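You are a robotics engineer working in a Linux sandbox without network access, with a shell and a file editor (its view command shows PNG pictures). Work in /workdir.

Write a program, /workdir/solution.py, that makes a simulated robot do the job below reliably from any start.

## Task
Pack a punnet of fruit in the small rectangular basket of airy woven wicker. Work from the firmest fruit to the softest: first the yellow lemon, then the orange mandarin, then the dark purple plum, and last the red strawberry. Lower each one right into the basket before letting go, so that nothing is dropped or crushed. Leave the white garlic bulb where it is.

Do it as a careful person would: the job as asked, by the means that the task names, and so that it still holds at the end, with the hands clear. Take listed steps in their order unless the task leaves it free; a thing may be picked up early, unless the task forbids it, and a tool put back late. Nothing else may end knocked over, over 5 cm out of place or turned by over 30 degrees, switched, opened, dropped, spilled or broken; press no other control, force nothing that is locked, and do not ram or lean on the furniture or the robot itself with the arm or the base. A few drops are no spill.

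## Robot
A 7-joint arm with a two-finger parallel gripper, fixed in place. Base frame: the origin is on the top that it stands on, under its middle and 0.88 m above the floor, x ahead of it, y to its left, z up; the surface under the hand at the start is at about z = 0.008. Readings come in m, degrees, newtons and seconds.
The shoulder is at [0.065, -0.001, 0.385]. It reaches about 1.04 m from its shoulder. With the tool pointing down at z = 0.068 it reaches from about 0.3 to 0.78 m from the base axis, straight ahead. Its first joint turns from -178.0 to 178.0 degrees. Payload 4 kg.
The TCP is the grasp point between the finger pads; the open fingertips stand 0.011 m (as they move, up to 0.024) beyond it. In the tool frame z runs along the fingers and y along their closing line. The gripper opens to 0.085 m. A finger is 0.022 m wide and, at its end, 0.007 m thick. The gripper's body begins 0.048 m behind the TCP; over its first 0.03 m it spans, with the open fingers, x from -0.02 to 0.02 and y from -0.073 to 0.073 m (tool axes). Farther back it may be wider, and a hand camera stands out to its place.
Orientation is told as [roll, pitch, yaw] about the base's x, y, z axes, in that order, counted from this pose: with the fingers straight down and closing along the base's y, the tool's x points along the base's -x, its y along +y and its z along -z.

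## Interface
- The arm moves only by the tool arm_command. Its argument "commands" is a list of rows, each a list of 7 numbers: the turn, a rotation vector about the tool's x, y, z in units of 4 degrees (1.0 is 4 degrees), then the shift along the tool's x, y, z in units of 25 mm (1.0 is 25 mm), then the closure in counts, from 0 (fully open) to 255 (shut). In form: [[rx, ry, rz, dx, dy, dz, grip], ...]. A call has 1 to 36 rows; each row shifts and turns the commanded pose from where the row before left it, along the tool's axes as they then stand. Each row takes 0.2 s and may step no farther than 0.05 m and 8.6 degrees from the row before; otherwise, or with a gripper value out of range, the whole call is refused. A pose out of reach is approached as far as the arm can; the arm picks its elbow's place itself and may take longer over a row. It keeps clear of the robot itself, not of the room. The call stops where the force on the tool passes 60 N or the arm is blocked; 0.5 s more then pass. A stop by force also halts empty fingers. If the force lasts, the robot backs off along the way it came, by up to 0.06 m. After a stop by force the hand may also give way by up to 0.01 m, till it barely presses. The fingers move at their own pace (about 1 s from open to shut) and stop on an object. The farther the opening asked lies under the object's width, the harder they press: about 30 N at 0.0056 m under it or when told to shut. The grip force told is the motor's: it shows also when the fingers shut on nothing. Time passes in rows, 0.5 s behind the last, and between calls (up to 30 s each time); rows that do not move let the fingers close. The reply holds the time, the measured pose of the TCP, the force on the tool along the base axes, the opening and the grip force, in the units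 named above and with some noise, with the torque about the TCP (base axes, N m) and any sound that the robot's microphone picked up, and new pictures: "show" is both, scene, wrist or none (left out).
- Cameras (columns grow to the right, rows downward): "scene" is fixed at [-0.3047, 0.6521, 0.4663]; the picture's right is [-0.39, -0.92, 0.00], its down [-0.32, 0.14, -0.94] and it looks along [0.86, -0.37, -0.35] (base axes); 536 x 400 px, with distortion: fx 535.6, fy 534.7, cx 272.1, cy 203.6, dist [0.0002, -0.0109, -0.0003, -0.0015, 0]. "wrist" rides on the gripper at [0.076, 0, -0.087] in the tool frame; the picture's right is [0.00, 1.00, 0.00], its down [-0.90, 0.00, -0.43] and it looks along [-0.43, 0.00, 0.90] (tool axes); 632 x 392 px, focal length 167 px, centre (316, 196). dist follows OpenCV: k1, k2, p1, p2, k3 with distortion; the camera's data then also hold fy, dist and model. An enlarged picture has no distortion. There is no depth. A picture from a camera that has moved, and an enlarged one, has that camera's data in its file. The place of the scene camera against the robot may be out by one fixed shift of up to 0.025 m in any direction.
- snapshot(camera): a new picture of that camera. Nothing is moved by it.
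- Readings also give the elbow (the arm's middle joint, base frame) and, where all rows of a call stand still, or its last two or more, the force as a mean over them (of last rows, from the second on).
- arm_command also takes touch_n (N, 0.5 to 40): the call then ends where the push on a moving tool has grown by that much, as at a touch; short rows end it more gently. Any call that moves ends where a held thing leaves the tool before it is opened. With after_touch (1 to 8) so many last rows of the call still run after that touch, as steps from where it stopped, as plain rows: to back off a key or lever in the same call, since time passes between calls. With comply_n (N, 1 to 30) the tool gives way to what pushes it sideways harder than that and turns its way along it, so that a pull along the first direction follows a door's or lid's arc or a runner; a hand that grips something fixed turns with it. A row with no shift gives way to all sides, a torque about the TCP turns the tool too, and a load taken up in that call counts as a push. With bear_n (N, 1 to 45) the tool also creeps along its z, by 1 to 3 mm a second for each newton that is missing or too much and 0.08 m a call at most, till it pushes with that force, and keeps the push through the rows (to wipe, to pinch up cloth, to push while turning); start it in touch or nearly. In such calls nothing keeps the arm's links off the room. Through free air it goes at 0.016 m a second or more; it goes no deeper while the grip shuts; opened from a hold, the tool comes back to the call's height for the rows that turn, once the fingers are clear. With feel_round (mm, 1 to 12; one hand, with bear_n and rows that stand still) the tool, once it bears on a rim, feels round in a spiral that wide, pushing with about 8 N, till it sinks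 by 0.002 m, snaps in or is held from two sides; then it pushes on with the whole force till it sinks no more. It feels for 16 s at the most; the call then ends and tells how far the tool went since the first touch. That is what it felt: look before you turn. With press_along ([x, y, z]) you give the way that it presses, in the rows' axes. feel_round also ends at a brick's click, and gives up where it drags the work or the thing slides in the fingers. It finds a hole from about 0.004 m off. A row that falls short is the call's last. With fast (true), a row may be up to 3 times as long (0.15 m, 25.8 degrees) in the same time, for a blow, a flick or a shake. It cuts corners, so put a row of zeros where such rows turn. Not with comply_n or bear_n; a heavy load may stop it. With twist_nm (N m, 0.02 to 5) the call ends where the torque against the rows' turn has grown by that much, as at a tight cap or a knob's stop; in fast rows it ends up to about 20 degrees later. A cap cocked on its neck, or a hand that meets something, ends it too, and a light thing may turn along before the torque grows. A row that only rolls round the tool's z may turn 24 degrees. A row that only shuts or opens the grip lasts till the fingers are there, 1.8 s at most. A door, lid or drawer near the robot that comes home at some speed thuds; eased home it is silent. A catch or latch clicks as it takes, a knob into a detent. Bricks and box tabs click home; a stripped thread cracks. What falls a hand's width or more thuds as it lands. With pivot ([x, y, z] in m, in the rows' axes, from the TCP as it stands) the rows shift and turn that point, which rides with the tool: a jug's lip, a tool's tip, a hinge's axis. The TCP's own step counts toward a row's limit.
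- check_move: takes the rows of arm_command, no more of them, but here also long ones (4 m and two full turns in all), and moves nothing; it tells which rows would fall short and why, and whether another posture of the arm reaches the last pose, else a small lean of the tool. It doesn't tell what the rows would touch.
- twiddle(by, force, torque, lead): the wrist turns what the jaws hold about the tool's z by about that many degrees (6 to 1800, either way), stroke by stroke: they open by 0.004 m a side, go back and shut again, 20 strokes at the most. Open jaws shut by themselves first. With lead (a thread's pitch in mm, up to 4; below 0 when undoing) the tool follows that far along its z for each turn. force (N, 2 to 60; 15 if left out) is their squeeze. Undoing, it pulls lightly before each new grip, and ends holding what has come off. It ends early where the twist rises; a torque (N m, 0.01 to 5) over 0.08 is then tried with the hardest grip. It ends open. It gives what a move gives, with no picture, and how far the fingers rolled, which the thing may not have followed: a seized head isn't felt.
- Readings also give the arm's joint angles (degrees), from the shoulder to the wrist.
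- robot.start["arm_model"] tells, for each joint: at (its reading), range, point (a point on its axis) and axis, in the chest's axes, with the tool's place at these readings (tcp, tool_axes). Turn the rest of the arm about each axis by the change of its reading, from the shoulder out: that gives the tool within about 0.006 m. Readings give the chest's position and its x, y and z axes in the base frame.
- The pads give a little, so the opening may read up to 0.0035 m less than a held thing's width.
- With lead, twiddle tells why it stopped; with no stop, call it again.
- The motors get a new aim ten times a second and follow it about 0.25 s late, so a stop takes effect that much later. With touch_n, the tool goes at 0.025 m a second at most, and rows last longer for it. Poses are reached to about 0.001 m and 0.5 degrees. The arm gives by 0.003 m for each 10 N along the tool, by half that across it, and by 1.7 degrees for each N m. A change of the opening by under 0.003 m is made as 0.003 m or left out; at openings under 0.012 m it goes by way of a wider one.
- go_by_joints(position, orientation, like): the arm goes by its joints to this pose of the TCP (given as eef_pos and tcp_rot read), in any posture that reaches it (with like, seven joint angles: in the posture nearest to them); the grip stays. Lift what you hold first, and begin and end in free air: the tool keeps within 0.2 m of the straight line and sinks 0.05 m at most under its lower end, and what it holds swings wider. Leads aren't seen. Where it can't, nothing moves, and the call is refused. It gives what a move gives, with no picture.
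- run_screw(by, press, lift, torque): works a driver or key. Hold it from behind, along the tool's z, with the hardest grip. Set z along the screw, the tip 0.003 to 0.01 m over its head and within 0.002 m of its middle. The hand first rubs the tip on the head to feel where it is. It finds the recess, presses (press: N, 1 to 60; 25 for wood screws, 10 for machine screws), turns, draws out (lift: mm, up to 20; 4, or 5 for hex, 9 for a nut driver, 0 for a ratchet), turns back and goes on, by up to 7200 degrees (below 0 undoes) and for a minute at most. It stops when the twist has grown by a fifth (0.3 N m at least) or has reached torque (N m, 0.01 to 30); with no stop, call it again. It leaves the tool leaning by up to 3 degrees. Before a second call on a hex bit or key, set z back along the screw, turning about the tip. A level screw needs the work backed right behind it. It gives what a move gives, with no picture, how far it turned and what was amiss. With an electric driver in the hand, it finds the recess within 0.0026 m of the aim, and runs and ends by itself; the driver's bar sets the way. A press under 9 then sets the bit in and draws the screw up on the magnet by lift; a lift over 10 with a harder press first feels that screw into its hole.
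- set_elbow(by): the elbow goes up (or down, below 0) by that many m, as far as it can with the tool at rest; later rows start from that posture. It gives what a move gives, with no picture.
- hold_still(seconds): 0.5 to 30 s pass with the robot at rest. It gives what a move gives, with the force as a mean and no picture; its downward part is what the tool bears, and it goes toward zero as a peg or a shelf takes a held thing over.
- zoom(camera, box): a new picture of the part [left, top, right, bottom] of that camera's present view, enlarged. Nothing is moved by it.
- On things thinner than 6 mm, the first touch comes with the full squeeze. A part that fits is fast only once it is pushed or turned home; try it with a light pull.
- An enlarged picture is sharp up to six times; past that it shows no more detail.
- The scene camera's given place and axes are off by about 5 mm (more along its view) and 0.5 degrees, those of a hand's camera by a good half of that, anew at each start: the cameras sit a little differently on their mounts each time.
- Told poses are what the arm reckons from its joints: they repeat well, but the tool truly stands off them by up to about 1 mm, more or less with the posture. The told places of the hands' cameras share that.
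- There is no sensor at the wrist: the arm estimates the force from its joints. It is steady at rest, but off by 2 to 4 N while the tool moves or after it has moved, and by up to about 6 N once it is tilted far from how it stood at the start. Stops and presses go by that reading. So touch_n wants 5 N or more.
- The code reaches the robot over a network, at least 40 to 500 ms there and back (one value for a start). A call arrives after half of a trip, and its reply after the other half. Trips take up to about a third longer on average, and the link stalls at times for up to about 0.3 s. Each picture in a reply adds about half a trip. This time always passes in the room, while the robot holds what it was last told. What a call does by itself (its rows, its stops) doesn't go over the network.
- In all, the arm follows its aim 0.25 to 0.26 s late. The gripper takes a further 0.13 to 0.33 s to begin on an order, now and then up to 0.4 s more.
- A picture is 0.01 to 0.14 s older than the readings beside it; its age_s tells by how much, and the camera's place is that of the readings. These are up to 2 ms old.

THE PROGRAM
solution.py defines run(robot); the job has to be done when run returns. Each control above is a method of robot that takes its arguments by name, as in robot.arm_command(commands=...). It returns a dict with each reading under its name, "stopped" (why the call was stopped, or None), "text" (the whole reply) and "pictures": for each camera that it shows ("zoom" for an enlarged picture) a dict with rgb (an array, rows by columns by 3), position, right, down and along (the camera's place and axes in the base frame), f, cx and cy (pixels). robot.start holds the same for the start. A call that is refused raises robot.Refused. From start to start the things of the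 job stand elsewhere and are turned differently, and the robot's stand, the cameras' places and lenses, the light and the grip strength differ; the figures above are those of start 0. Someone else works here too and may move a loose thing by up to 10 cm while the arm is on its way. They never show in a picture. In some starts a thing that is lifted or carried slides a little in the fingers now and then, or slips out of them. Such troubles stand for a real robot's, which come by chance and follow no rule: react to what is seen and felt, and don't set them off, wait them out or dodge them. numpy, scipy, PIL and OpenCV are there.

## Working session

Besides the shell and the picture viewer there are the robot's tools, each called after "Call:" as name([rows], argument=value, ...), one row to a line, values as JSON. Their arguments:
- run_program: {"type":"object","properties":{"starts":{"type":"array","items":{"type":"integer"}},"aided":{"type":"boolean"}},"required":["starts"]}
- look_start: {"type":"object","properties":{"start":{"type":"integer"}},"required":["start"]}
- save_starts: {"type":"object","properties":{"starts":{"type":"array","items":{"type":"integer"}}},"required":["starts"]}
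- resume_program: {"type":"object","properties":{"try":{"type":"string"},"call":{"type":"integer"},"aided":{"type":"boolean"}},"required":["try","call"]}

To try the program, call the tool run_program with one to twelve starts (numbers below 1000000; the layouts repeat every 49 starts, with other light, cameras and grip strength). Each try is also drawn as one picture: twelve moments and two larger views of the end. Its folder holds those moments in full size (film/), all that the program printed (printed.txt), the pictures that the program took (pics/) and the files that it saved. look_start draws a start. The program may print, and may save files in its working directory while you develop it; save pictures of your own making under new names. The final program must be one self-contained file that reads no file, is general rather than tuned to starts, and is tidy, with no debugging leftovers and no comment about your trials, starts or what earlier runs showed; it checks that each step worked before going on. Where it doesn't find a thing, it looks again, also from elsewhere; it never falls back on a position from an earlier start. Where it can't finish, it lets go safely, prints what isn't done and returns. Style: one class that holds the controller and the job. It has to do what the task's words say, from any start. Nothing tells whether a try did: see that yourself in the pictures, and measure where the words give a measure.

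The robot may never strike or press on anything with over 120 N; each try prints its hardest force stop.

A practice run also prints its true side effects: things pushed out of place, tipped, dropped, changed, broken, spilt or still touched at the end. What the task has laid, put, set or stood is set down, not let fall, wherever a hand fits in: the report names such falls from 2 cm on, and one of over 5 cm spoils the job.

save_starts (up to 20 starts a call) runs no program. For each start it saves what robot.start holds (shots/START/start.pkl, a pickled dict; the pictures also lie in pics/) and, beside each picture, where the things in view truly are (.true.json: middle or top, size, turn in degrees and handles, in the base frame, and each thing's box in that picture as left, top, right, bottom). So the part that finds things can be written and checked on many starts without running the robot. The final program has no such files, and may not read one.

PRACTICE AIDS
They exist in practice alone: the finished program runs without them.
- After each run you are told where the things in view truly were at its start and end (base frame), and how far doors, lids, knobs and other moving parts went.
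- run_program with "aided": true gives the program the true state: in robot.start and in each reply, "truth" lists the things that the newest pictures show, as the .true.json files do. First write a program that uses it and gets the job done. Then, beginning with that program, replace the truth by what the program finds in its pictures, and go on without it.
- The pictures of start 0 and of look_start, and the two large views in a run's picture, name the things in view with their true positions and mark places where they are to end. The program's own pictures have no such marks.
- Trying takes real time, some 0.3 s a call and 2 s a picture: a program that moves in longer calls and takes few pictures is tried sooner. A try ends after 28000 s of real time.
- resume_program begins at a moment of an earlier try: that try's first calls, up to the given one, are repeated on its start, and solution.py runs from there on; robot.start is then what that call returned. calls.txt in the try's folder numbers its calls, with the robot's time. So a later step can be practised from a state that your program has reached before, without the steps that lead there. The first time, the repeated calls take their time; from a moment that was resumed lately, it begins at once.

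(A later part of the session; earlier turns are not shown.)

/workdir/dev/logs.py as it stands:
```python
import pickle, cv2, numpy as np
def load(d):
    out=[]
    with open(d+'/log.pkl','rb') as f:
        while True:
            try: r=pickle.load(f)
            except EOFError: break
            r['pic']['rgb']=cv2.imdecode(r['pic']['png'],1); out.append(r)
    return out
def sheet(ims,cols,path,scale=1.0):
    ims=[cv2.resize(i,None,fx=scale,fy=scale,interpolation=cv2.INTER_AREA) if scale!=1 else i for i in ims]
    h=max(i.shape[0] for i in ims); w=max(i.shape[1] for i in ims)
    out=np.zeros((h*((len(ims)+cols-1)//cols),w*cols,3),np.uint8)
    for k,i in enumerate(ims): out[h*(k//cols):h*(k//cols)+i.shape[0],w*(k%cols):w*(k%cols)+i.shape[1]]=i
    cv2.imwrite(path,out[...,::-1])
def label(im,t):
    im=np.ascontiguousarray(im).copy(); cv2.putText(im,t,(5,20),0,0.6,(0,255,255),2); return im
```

Call:
run_program(starts=[2,4,6,7,9,10,11,13,14,15,16,17], aided=true)

```text
start 2: the program ran to its end; ended at 153 s after 114 calls; force stops 0; side effects: none; picture: runs/022_start2/film.png
truly, at the start (base frame, m): lemon middle [0.243, 0.49, 0.036], turned 72.0 degrees; condiment basket middle [0.541, 0.145, 0.035], turned 5.0 degrees; mandarin middle [0.427, 0.614, 0.031], turned 161.0 degrees; plum middle [0.403, 0.524, 0.035], turned -153.0 degrees; strawberry middle [0.304, 0.357, 0.021], turned -94.0 degrees; toaster lever middle [0.359, -0.187, 0.157], slid to -0.0 (shut 0.0, open 0.076); garlic middle [0.3, 0.23, 0.023], turned -90.0 degrees; toaster middle [0.379, -0.163, 0.125], turned -40.0 degrees
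truly, at the end (base frame, m): lemon middle [0.61, 0.146, 0.033], turned -84.0 degrees; condiment basket middle [0.541, 0.145, 0.035], turned 5.0 degrees; mandarin middle [0.474, 0.154, 0.027], turned 23.0 degrees; plum middle [0.54, 0.123, 0.031], turned 107.0 degrees; strawberry middle [0.541, 0.171, 0.017], turned -114.0 degrees; red mug middle [0.619, 0.395, 0.058], turned -60.0 degrees; garlic middle [0.3, 0.23, 0.023], turned -90.0 degrees; small glass middle [0.62, 0.5, 0.036], turned -90.0 degrees; toaster middle [0.379, -0.163, 0.125], turned -40.0 degrees; toaster lever middle [0.359, -0.187, 0.157], slid to -0.0 (shut 0.0, open 0.076)
truly, parts that move: toaster lever slides from 0 (shut) to 76 (open) mm: -0 at the start, -0 to -0 on the way, -0 at the end; tap spout turns from -10 (shut) to 70 (open) degrees: 0 at the start, 0 to 0 on the way, 0 at the end
lemon 0.051 0.0547 16.4; lemon: room 7
mandarin 0.055 0.058 12.2; mandarin: room 8
plum 0.0405 0.0439 13.7; plum: room 7
strawberry 0.0212 0.0248 11.0; strawberry: room 7
packed ['lemon', 'mandarin', 'plum', 'strawberry']

start 4: the program ran to its end; ended at 161 s after 112 calls; force stops 0; side effects: none; picture: runs/022_start4/film.png
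truly, at the start (base frame, m): lemon middle [0.509, 0.359, 0.036], turned -98.0 degrees; condiment basket middle [0.574, 0.15, 0.035], turned -170.0 degrees; mandarin middle [0.432, 0.608, 0.031], turned -128.0 degrees; plum middle [0.258, 0.417, 0.035], turned -33.0 degrees; strawberry middle [0.41, 0.348, 0.021], turned -39.0 degrees; garlic middle [0.3, 0.23, 0.023], turned -90.0 degrees; red mug middle [0.619, 0.395, 0.058], turned -60.0 degrees; small glass middle [0.62, 0.5, 0.036], turned -90.0 degrees; toaster middle [0.379, -0.163, 0.125], turned -40.0 degrees
truly, at the end (base frame, m): lemon middle [0.646, 0.154, 0.033], turned -82.0 degrees; condiment basket middle [0.574, 0.15, 0.035], turned -170.0 degrees; mandarin middle [0.507, 0.152, 0.027], turned 162.0 degrees; plum middle [0.574, 0.129, 0.031], turned -69.0 degrees; strawberry middle [0.576, 0.175, 0.017], turned -49.0 degrees; red mug middle [0.619, 0.395, 0.058], turned -60.0 degrees; garlic middle [0.3, 0.23, 0.023], turned -90.0 degrees; small glass middle [0.62, 0.5, 0.036], turned -90.0 degrees; toaster middle [0.379, -0.163, 0.125], turned -40.0 degrees
truly, parts that move: tap spout turns from -10 (shut) to 70 (open) degrees: 0 at the start, 0 to 0 on the way, 0 at the end
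lemon 0.0516 0.0542 10.4; lemon: room 6
mandarin 0.055 0.0583 11.4; mandarin: room 8
plum 0.0405 0.044 13.4; plum: room 7
strawberry 0.0213 0.0248 10.0; strawberry: room 7
packed ['lemon', 'mandarin', 'plum', 'strawberry']

start 6: the program ran to its end; ended at 140 s after 116 calls; force stops 0; side effects: none; picture: runs/022_start6/film.png
truly, at the start (base frame, m): lemon middle [0.4, 0.445, 0.036], turned -64.0 degrees; condiment basket middle [0.535, 0.153, 0.035], turned 169.0 degrees; mandarin middle [0.293, 0.632, 0.031], turned 108.0 degrees; plum middle [0.256, 0.542, 0.035], turned -132.0 degrees; strawberry middle [0.255, 0.456, 0.021], turned 68.0 degrees; toaster lever middle [0.359, -0.187, 0.157], slid to -0.0 (shut 0.0, open 0.076); garlic middle [0.3, 0.23, 0.023], turned -90.0 degrees; toaster middle [0.379, -0.163, 0.125], turned -40.0 degrees; toaster board middle [0.365, -0.18, 0.015], turned -130.0 degrees
truly, at the end (base frame, m): lemon middle [0.603, 0.136, 0.033], turned -100.0 degrees; condiment basket middle [0.535, 0.153, 0.035], turned 169.0 degrees; mandarin middle [0.469, 0.151, 0.027], turned 39.0 degrees; plum middle [0.535, 0.178, 0.031], turned -117.0 degrees; strawberry middle [0.534, 0.132, 0.017], turned 36.0 degrees; red mug middle [0.619, 0.395, 0.058], turned -60.0 degrees; garlic middle [0.3, 0.23, 0.023], turned -90.0 degrees; small glass middle [0.62, 0.5, 0.036], turned -90.0 degrees; toaster middle [0.379, -0.163, 0.125], turned -40.0 degrees
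truly, parts that move: toaster lever slides from 0 (shut) to 76 (open) mm: -0 at the start, -0 to -0 on the way, -0 at the end
lemon 0.051 0.0548 14.3; lemon: room 6
mandarin 0.055 0.0583 10.6; mandarin: room 8
plum 0.0405 0.0444 11.7; plum: room 8
strawberry 0.0218 0.0252 10.9; strawberry: room 6
packed ['lemon', 'mandarin', 'plum', 'strawberry']

start 7: the program ran to its end; ended at 149 s after 118 calls; force stops 0; side effects: none; picture: runs/022_start7/film.png
truly, at the start (base frame, m): lemon middle [0.249, 0.421, 0.036], turned 26.0 degrees; condiment basket middle [0.596, 0.178, 0.035], turned 159.0 degrees; mandarin middle [0.486, 0.668, 0.031], turned 77.0 degrees; plum middle [0.379, 0.345, 0.035], turned 72.0 degrees; strawberry middle [0.499, 0.493, 0.021], turned 78.0 degrees; red mug middle [0.619, 0.395, 0.058], turned -60.0 degrees; garlic middle [0.3, 0.23, 0.023], turned -90.0 degrees; small glass middle [0.62, 0.5, 0.036], turned -90.0 degrees
truly, at the end (base frame, m): lemon middle [0.66, 0.149, 0.033], turned -111.0 degrees; condiment basket middle [0.596, 0.178, 0.035], turned 159.0 degrees; mandarin middle [0.532, 0.193, 0.027], turned -95.0 degrees; plum middle [0.599, 0.203, 0.031], turned 56.0 degrees; strawberry middle [0.591, 0.157, 0.017], turned 48.0 degrees; red mug middle [0.619, 0.395, 0.058], turned -60.0 degrees; small glass middle [0.62, 0.5, 0.036], turned -90.0 degrees; garlic middle [0.3, 0.23, 0.023], turned -90.0 degrees
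truly, parts that move: tap spout turns from -10 (shut) to 70 (open) degrees: 0 at the start, 0 to 0 on the way, 0 at the end
lemon 0.051 0.0553 12.6; lemon: room 7
mandarin 0.055 0.0581 9.4; mandarin: room 9
plum 0.0405 0.0444 10.3; plum: room 7
strawberry 0.0209 0.0252 10.9; strawberry: room 6
packed ['lemon', 'mandarin', 'plum', 'strawberry']

start 9: the program ran to its end; ended at 178 s after 111 calls; force stops 0; side effects: none; picture: runs/022_start9/film.png
truly, at the start (base frame, m): lemon middle [0.46, 0.356, 0.036], turned 174.0 degrees; condiment basket middle [0.541, 0.184, 0.035], turned 3.0 degrees; mandarin middle [0.244, 0.548, 0.031], turned 165.0 degrees; plum middle [0.28, 0.387, 0.035], turned 139.0 degrees; strawberry middle [0.376, 0.547, 0.021], turned -72.0 degrees; garlic middle [0.3, 0.23, 0.023], turned -90.0 degrees; red mug middle [0.619, 0.395, 0.058], turned -60.0 degrees; small glass middle [0.62, 0.5, 0.036], turned -90.0 degrees
truly, at the end (base frame, m): lemon middle [0.61, 0.194, 0.032], turned 98.0 degrees; condiment basket middle [0.541, 0.184, 0.035], turned 3.0 degrees; mandarin middle [0.474, 0.195, 0.027], turned 114.0 degrees; plum middle [0.537, 0.161, 0.031], turned 103.0 degrees; strawberry middle [0.543, 0.207, 0.017], turned -122.0 degrees; red mug middle [0.619, 0.395, 0.058], turned -60.0 degrees; garlic middle [0.3, 0.23, 0.023], turned -90.0 degrees; small glass middle [0.62, 0.5, 0.036], turned -90.0 degrees
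lemon 0.051 0.0548 14.9; lemon: room 6
mandarin 0.055 0.0581 11.3; mandarin: room 8
plum 0.0405 0.044 14.7; plum: room 8
strawberry 0.0215 0.0244 10.9; strawberry: room 7
packed ['lemon', 'mandarin', 'plum', 'strawberry']

start 10: the program ran to its end; ended at 195 s after 115 calls; force stops 0; side effects: none; picture: runs/022_start10/film.png
truly, at the start (base frame, m): lemon middle [0.375, 0.325, 0.036], turned 29.0 degrees; condiment basket middle [0.593, 0.175, 0.035], turned -27.0 degrees; mandarin middle [0.289, 0.547, 0.031], turned -167.0 degrees; plum middle [0.274, 0.411, 0.035], turned 145.0 degrees; strawberry middle [0.39, 0.486, 0.021], turned -28.0 degrees; garlic middle [0.3, 0.23, 0.023], turned -90.0 degrees; toaster middle [0.379, -0.163, 0.125], turned -40.0 degrees; toaster board middle [0.365, -0.18, 0.015], turned -130.0 degrees
truly, at the end (base frame, m): lemon middle [0.653, 0.139, 0.033], turned -116.0 degrees; condiment basket middle [0.593, 0.175, 0.035], turned -27.0 degrees; mandarin middle [0.527, 0.192, 0.027], turned 150.0 degrees; plum middle [0.6, 0.198, 0.031], turned 53.0 degrees; strawberry middle [0.585, 0.153, 0.017], turned -64.0 degrees; red mug middle [0.619, 0.395, 0.058], turned -60.0 degrees; small glass middle [0.62, 0.5, 0.036], turned -90.0 degrees; garlic middle [0.3, 0.23, 0.023], turned -90.0 degrees
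lemon 0.051 0.0551 12.3; lemon: room 6
mandarin 0.055 0.0588 12.2; mandarin: room 8
plum 0.0405 0.0444 9.9; plum: room 8
strawberry 0.0227 0.0263 11.5; strawberry: room 6
packed ['lemon', 'mandarin', 'plum', 'strawberry']

start 11: the program ran to its end; ended at 151 s after 113 calls; force stops 0; side effects: none; picture: runs/022_start11/film.png
truly, at the start (base frame, m): lemon middle [0.486, 0.376, 0.036], turned -24.0 degrees; condiment basket middle [0.593, 0.187, 0.035], turned 9.0 degrees; mandarin middle [0.256, 0.557, 0.031], turned 74.0 degrees; plum middle [0.472, 0.521, 0.035], turned -62.0 degrees; strawberry middle [0.364, 0.649, 0.021], turned -149.0 degrees; garlic middle [0.3, 0.23, 0.023], turned -90.0 degrees; red mug middle [0.619, 0.395, 0.058], turned -60.0 degrees; small glass middle [0.62, 0.5, 0.036], turned -90.0 degrees
truly, at the end (base frame, m): lemon middle [0.662, 0.192, 0.033], turned -79.0 degrees; condiment basket middle [0.593, 0.187, 0.035], turned 9.0 degrees; mandarin middle [0.525, 0.19, 0.027], turned 37.0 degrees; plum middle [0.593, 0.165, 0.031], turned -72.0 degrees; strawberry middle [0.593, 0.211, 0.017], turned 141.0 degrees; red mug middle [0.619, 0.395, 0.058], turned -60.0 degrees; small glass middle [0.62, 0.5, 0.036], turned -90.0 degrees; garlic middle [0.3, 0.23, 0.023], turned -90.0 degrees
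truly, parts that move: tap spout turns from -10 (shut) to 70 (open) degrees: 0 at the start, 0 to 0 on the way, 0 at the end
lemon 0.051 0.0552 10.7; lemon: room 6
mandarin 0.055 0.0584 8.1; mandarin: room 8
plum 0.0405 0.0448 10.0; plum: room 7
strawberry 0.0219 0.0256 9.1; strawberry: room 7
packed ['lemon', 'mandarin', 'plum', 'strawberry']

start 13: the program ran to its end; ended at 180 s after 112 calls; force stops 0; side effects: none; picture: runs/022_start13/film.png
truly, at the start (base frame, m): lemon middle [0.41, 0.353, 0.036], turned -147.0 degrees; condiment basket middle [0.662, 0.12, 0.035], turned -90.0 degrees; mandarin middle [0.458, 0.506, 0.031], turned -79.0 degrees; plum middle [0.377, 0.442, 0.035], turned 95.0 degrees; strawberry middle [0.377, 0.564, 0.021], turned 146.0 degrees; toaster middle [0.379, -0.163, 0.125], turned -40.0 degrees; garlic middle [0.3, 0.23, 0.023], turned -90.0 degrees; toaster board middle [0.365, -0.18, 0.015], turned -130.0 degrees
truly, at the end (base frame, m): lemon middle [0.67, 0.053, 0.032], turned 3.0 degrees; condiment basket middle [0.662, 0.12, 0.035], turned -90.0 degrees; mandarin middle [0.649, 0.188, 0.027], turned -140.0 degrees; plum middle [0.681, 0.125, 0.031], turned -3.0 degrees; strawberry middle [0.637, 0.118, 0.017], turned 75.0 degrees; red mug middle [0.619, 0.395, 0.058], turned -60.0 degrees; garlic middle [0.3, 0.23, 0.023], turned -90.0 degrees; toaster middle [0.379, -0.163, 0.125], turned -40.0 degrees; small glass middle [0.62, 0.5, 0.036], turned -90.0 degrees; toaster board middle [0.365, -0.18, 0.015], turned -130.0 degrees
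lemon 0.051 0.0552 10.4; lemon: room 6
mandarin 0.055 0.0591 9.5; mandarin: room 8
plum 0.0405 0.0444 7.9; plum: room 5
strawberry 0.0233 0.0264 6.1; strawberry: room 6
packed ['lemon', 'mandarin', 'plum', 'strawberry']

start 14: the program ran to its end; ended at 155 s after 116 calls; force stops 0; side effects: none; picture: runs/022_start14/film.png
truly, at the start (base frame, m): lemon middle [0.468, 0.399, 0.036], turned 53.0 degrees; condiment basket middle [0.558, 0.179, 0.035], turned 9.0 degrees; mandarin middle [0.435, 0.567, 0.031], turned 129.0 degrees; plum middle [0.266, 0.533, 0.035], turned -41.0 degrees; strawberry middle [0.373, 0.677, 0.021], turned -4.0 degrees; red mug middle [0.619, 0.395, 0.058], turned -60.0 degrees; garlic middle [0.3, 0.23, 0.023], turned -90.0 degrees; small glass middle [0.62, 0.5, 0.036], turned -90.0 degrees
truly, at the end (base frame, m): lemon middle [0.628, 0.186, 0.033], turned -79.0 degrees; condiment basket middle [0.558, 0.179, 0.035], turned 9.0 degrees; mandarin middle [0.49, 0.183, 0.027], turned 79.0 degrees; plum middle [0.557, 0.156, 0.031], turned -71.0 degrees; strawberry middle [0.558, 0.203, 0.017], turned -154.0 degrees; red mug middle [0.619, 0.395, 0.058], turned -60.0 degrees; garlic middle [0.3, 0.23, 0.023], turned -90.0 degrees; small glass middle [0.62, 0.5, 0.036], turned -90.0 degrees
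truly, parts that move: tap spout turns from -10 (shut) to 70 (open) degrees: 0 at the start, 0 to 0 on the way, 0 at the end
lemon 0.051 0.0556 9.7; lemon: room 6
mandarin 0.055 0.0588 10.1; mandarin: room 8
plum 0.0405 0.0444 9.8; plum: room 7
strawberry 0.0233 0.0264 5.4; strawberry: room 7
packed ['lemon', 'mandarin', 'plum', 'strawberry']

start 15: the program ran to its end; ended at 144 s after 118 calls; force stops 0; side effects: none; picture: runs/022_start15/film.png
truly, at the start (base frame, m): lemon middle [0.459, 0.482, 0.036], turned -56.0 degrees; condiment basket middle [0.662, 0.12, 0.035], turned -90.0 degrees; mandarin middle [0.377, 0.678, 0.031], turned 93.0 degrees; plum middle [0.251, 0.451, 0.035], turned 125.0 degrees; strawberry middle [0.382, 0.533, 0.021], turned -106.0 degrees; garlic middle [0.3, 0.23, 0.023], turned -90.0 degrees; red mug middle [0.619, 0.395, 0.058], turned -60.0 degrees
truly, at the end (base frame, m): lemon middle [0.66, 0.05, 0.033], turned -179.0 degrees; condiment basket middle [0.662, 0.12, 0.035], turned -90.0 degrees; mandarin middle [0.646, 0.186, 0.027], turned 9.0 degrees; plum middle [0.682, 0.127, 0.031], turned -18.0 degrees; strawberry middle [0.637, 0.116, 0.017], turned -166.0 degrees; red mug middle [0.619, 0.395, 0.058], turned -60.0 degrees; garlic middle [0.3, 0.23, 0.023], turned -90.0 degrees; toaster middle [0.379, -0.163, 0.125], turned -40.0 degrees; small glass middle [0.62, 0.5, 0.036], turned -90.0 degrees; toaster board middle [0.365, -0.18, 0.015], turned -130.0 degrees
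truly, parts that move: tap spout turns from -10 (shut) to 70 (open) degrees: 0 at the start, 0 to 0 on the way, 0 at the end
lemon 0.051 0.0547 15.7; lemon: room 6
mandarin 0.055 0.0579 10.5; mandarin: room 8
plum 0.0405 0.044 13.7; plum: room 8
strawberry 0.0207 0.0243 12.1; strawberry: room 6
packed ['lemon', 'mandarin', 'plum', 'strawberry']

start 16: the program ran to its end; ended at 164 s after 120 calls; force stops 0; side effects: none; picture: runs/022_start16/film.png
truly, at the start (base frame, m): lemon middle [0.441, 0.48, 0.036], turned 14.0 degrees; condiment basket middle [0.662, 0.12, 0.035], turned -90.0 degrees; mandarin middle [0.503, 0.649, 0.031], turned 108.0 degrees; plum middle [0.25, 0.578, 0.035], turned 160.0 degrees; strawberry middle [0.259, 0.41, 0.021], turned 130.0 degrees; toaster middle [0.379, -0.163, 0.125], turned -40.0 degrees; garlic middle [0.3, 0.23, 0.023], turned -90.0 degrees; toaster board middle [0.365, -0.18, 0.015], turned -130.0 degrees; large serving tray middle [0.534, -0.334, 0.175], turned -135.0 degrees
truly, at the end (base frame, m): lemon middle [0.66, 0.053, 0.033], turned -179.0 degrees; condiment basket middle [0.662, 0.12, 0.035], turned -90.0 degrees; mandarin middle [0.641, 0.186, 0.027], turned 52.0 degrees; plum middle [0.682, 0.125, 0.031], turned -11.0 degrees; strawberry middle [0.639, 0.117, 0.017], turned 88.0 degrees; red mug middle [0.619, 0.395, 0.058], turned -60.0 degrees; garlic middle [0.3, 0.23, 0.023], turned -90.0 degrees; toaster middle [0.379, -0.163, 0.125], turned -40.0 degrees; small glass middle [0.62, 0.5, 0.036], turned -90.0 degrees; toaster board middle [0.365, -0.18, 0.015], turned -130.0 degrees
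truly, parts that move: tap spout turns from -10 (shut) to 70 (open) degrees: 0 at the start, 0 to 0 on the way, 0 at the end
lemon 0.051 0.0556 8.6; lemon: room 6
mandarin 0.055 0.0591 8.2; mandarin: room 8
plum 0.0405 0.0448 8.2; plum: room 7
strawberry 0.0235 0.0273 7.6; strawberry: room 6
packed ['lemon', 'mandarin', 'plum', 'strawberry']

start 17: the program ran to its end; ended at 140 s after 109 calls; force stops 0; side effects: none; picture: runs/022_start17/film.png
truly, at the start (base frame, m): lemon middle [0.424, 0.382, 0.036], turned 146.0 degrees; condiment basket middle [0.479, 0.202, 0.035], turned 4.0 degrees; mandarin middle [0.315, 0.587, 0.031], turned -152.0 degrees; plum middle [0.311, 0.367, 0.035], turned 62.0 degrees; strawberry middle [0.554, 0.581, 0.021], turned -46.0 degrees; garlic middle [0.3, 0.23, 0.023], turned -90.0 degrees
truly, at the end (base frame, m): lemon middle [0.546, 0.213, 0.032], turned 99.0 degrees; condiment basket middle [0.479, 0.202, 0.035], turned 4.0 degrees; mandarin middle [0.413, 0.21, 0.027], turned 156.0 degrees; plum middle [0.477, 0.179, 0.031], turned 107.0 degrees; strawberry middle [0.482, 0.226, 0.017], turned 172.0 degrees; red mug middle [0.619, 0.395, 0.058], turned -60.0 degrees; garlic middle [0.3, 0.23, 0.023], turned -90.0 degrees; small glass middle [0.62, 0.5, 0.036], turned -90.0 degrees
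lemon 0.051 0.0551 10.6; lemon: room 7
mandarin 0.055 0.0583 9.6; mandarin: room 8
plum 0.0405 0.0443 10.5; plum: room 7
strawberry 0.0234 0.0267 7.8; strawberry: room 6
packed ['lemon', 'mandarin', 'plum', 'strawberry']
```

```bash
cd /workdir; grep -h STOP -c runs/022*/trace.txt | tr '\n' ' '; grep -h -o "\[['\"].*" runs/022*/trace.txt | cut -c1-150 | sed 's/[0-9.-]\+/N/g' | sort | uniq -c | sort -rn | head; python3 - <<'E'
import sys,glob; sys.path.insert(0,'/workdir/dev')
from logs import *
ims=[]
for d in ['022_start2','022_start7','022_start13','022_start16','011_start3','022_start10']:
    L=load('/workdir/runs/'+d)
    ims+=[label(r['pic']['rgb'],d) for r in L if r['tag']=='survey'][:1]
L=load('/workdir/runs/022_start13'); ims+=[r['pic']['rgb'] for r in L if r['tag'] in('wide','cal')]
sheet(ims,3,'/workdir/pics/m.png')
ims=[]
for d in ['022_start2','022_start7','022_start13','022_start16']:
    L=load('/workdir/runs/'+d); B=[r for r in L if r['tag']=='basket']
    ims+=[label(B[k]['pic']['rgb'],d+' %d'%k) for k in (0,10,11)]
sheet(ims,3,'/workdir/pics/m2.png')
E
```

```text
0 0 0 0 0 0 0 0 0 0 0 0     193 ['mean force: [N, N, N]']
      4 ["stopped in row N: the force on the tool changed by as much as was asked; the commanded pose now lies on the row's line, as far along as the tool got
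```

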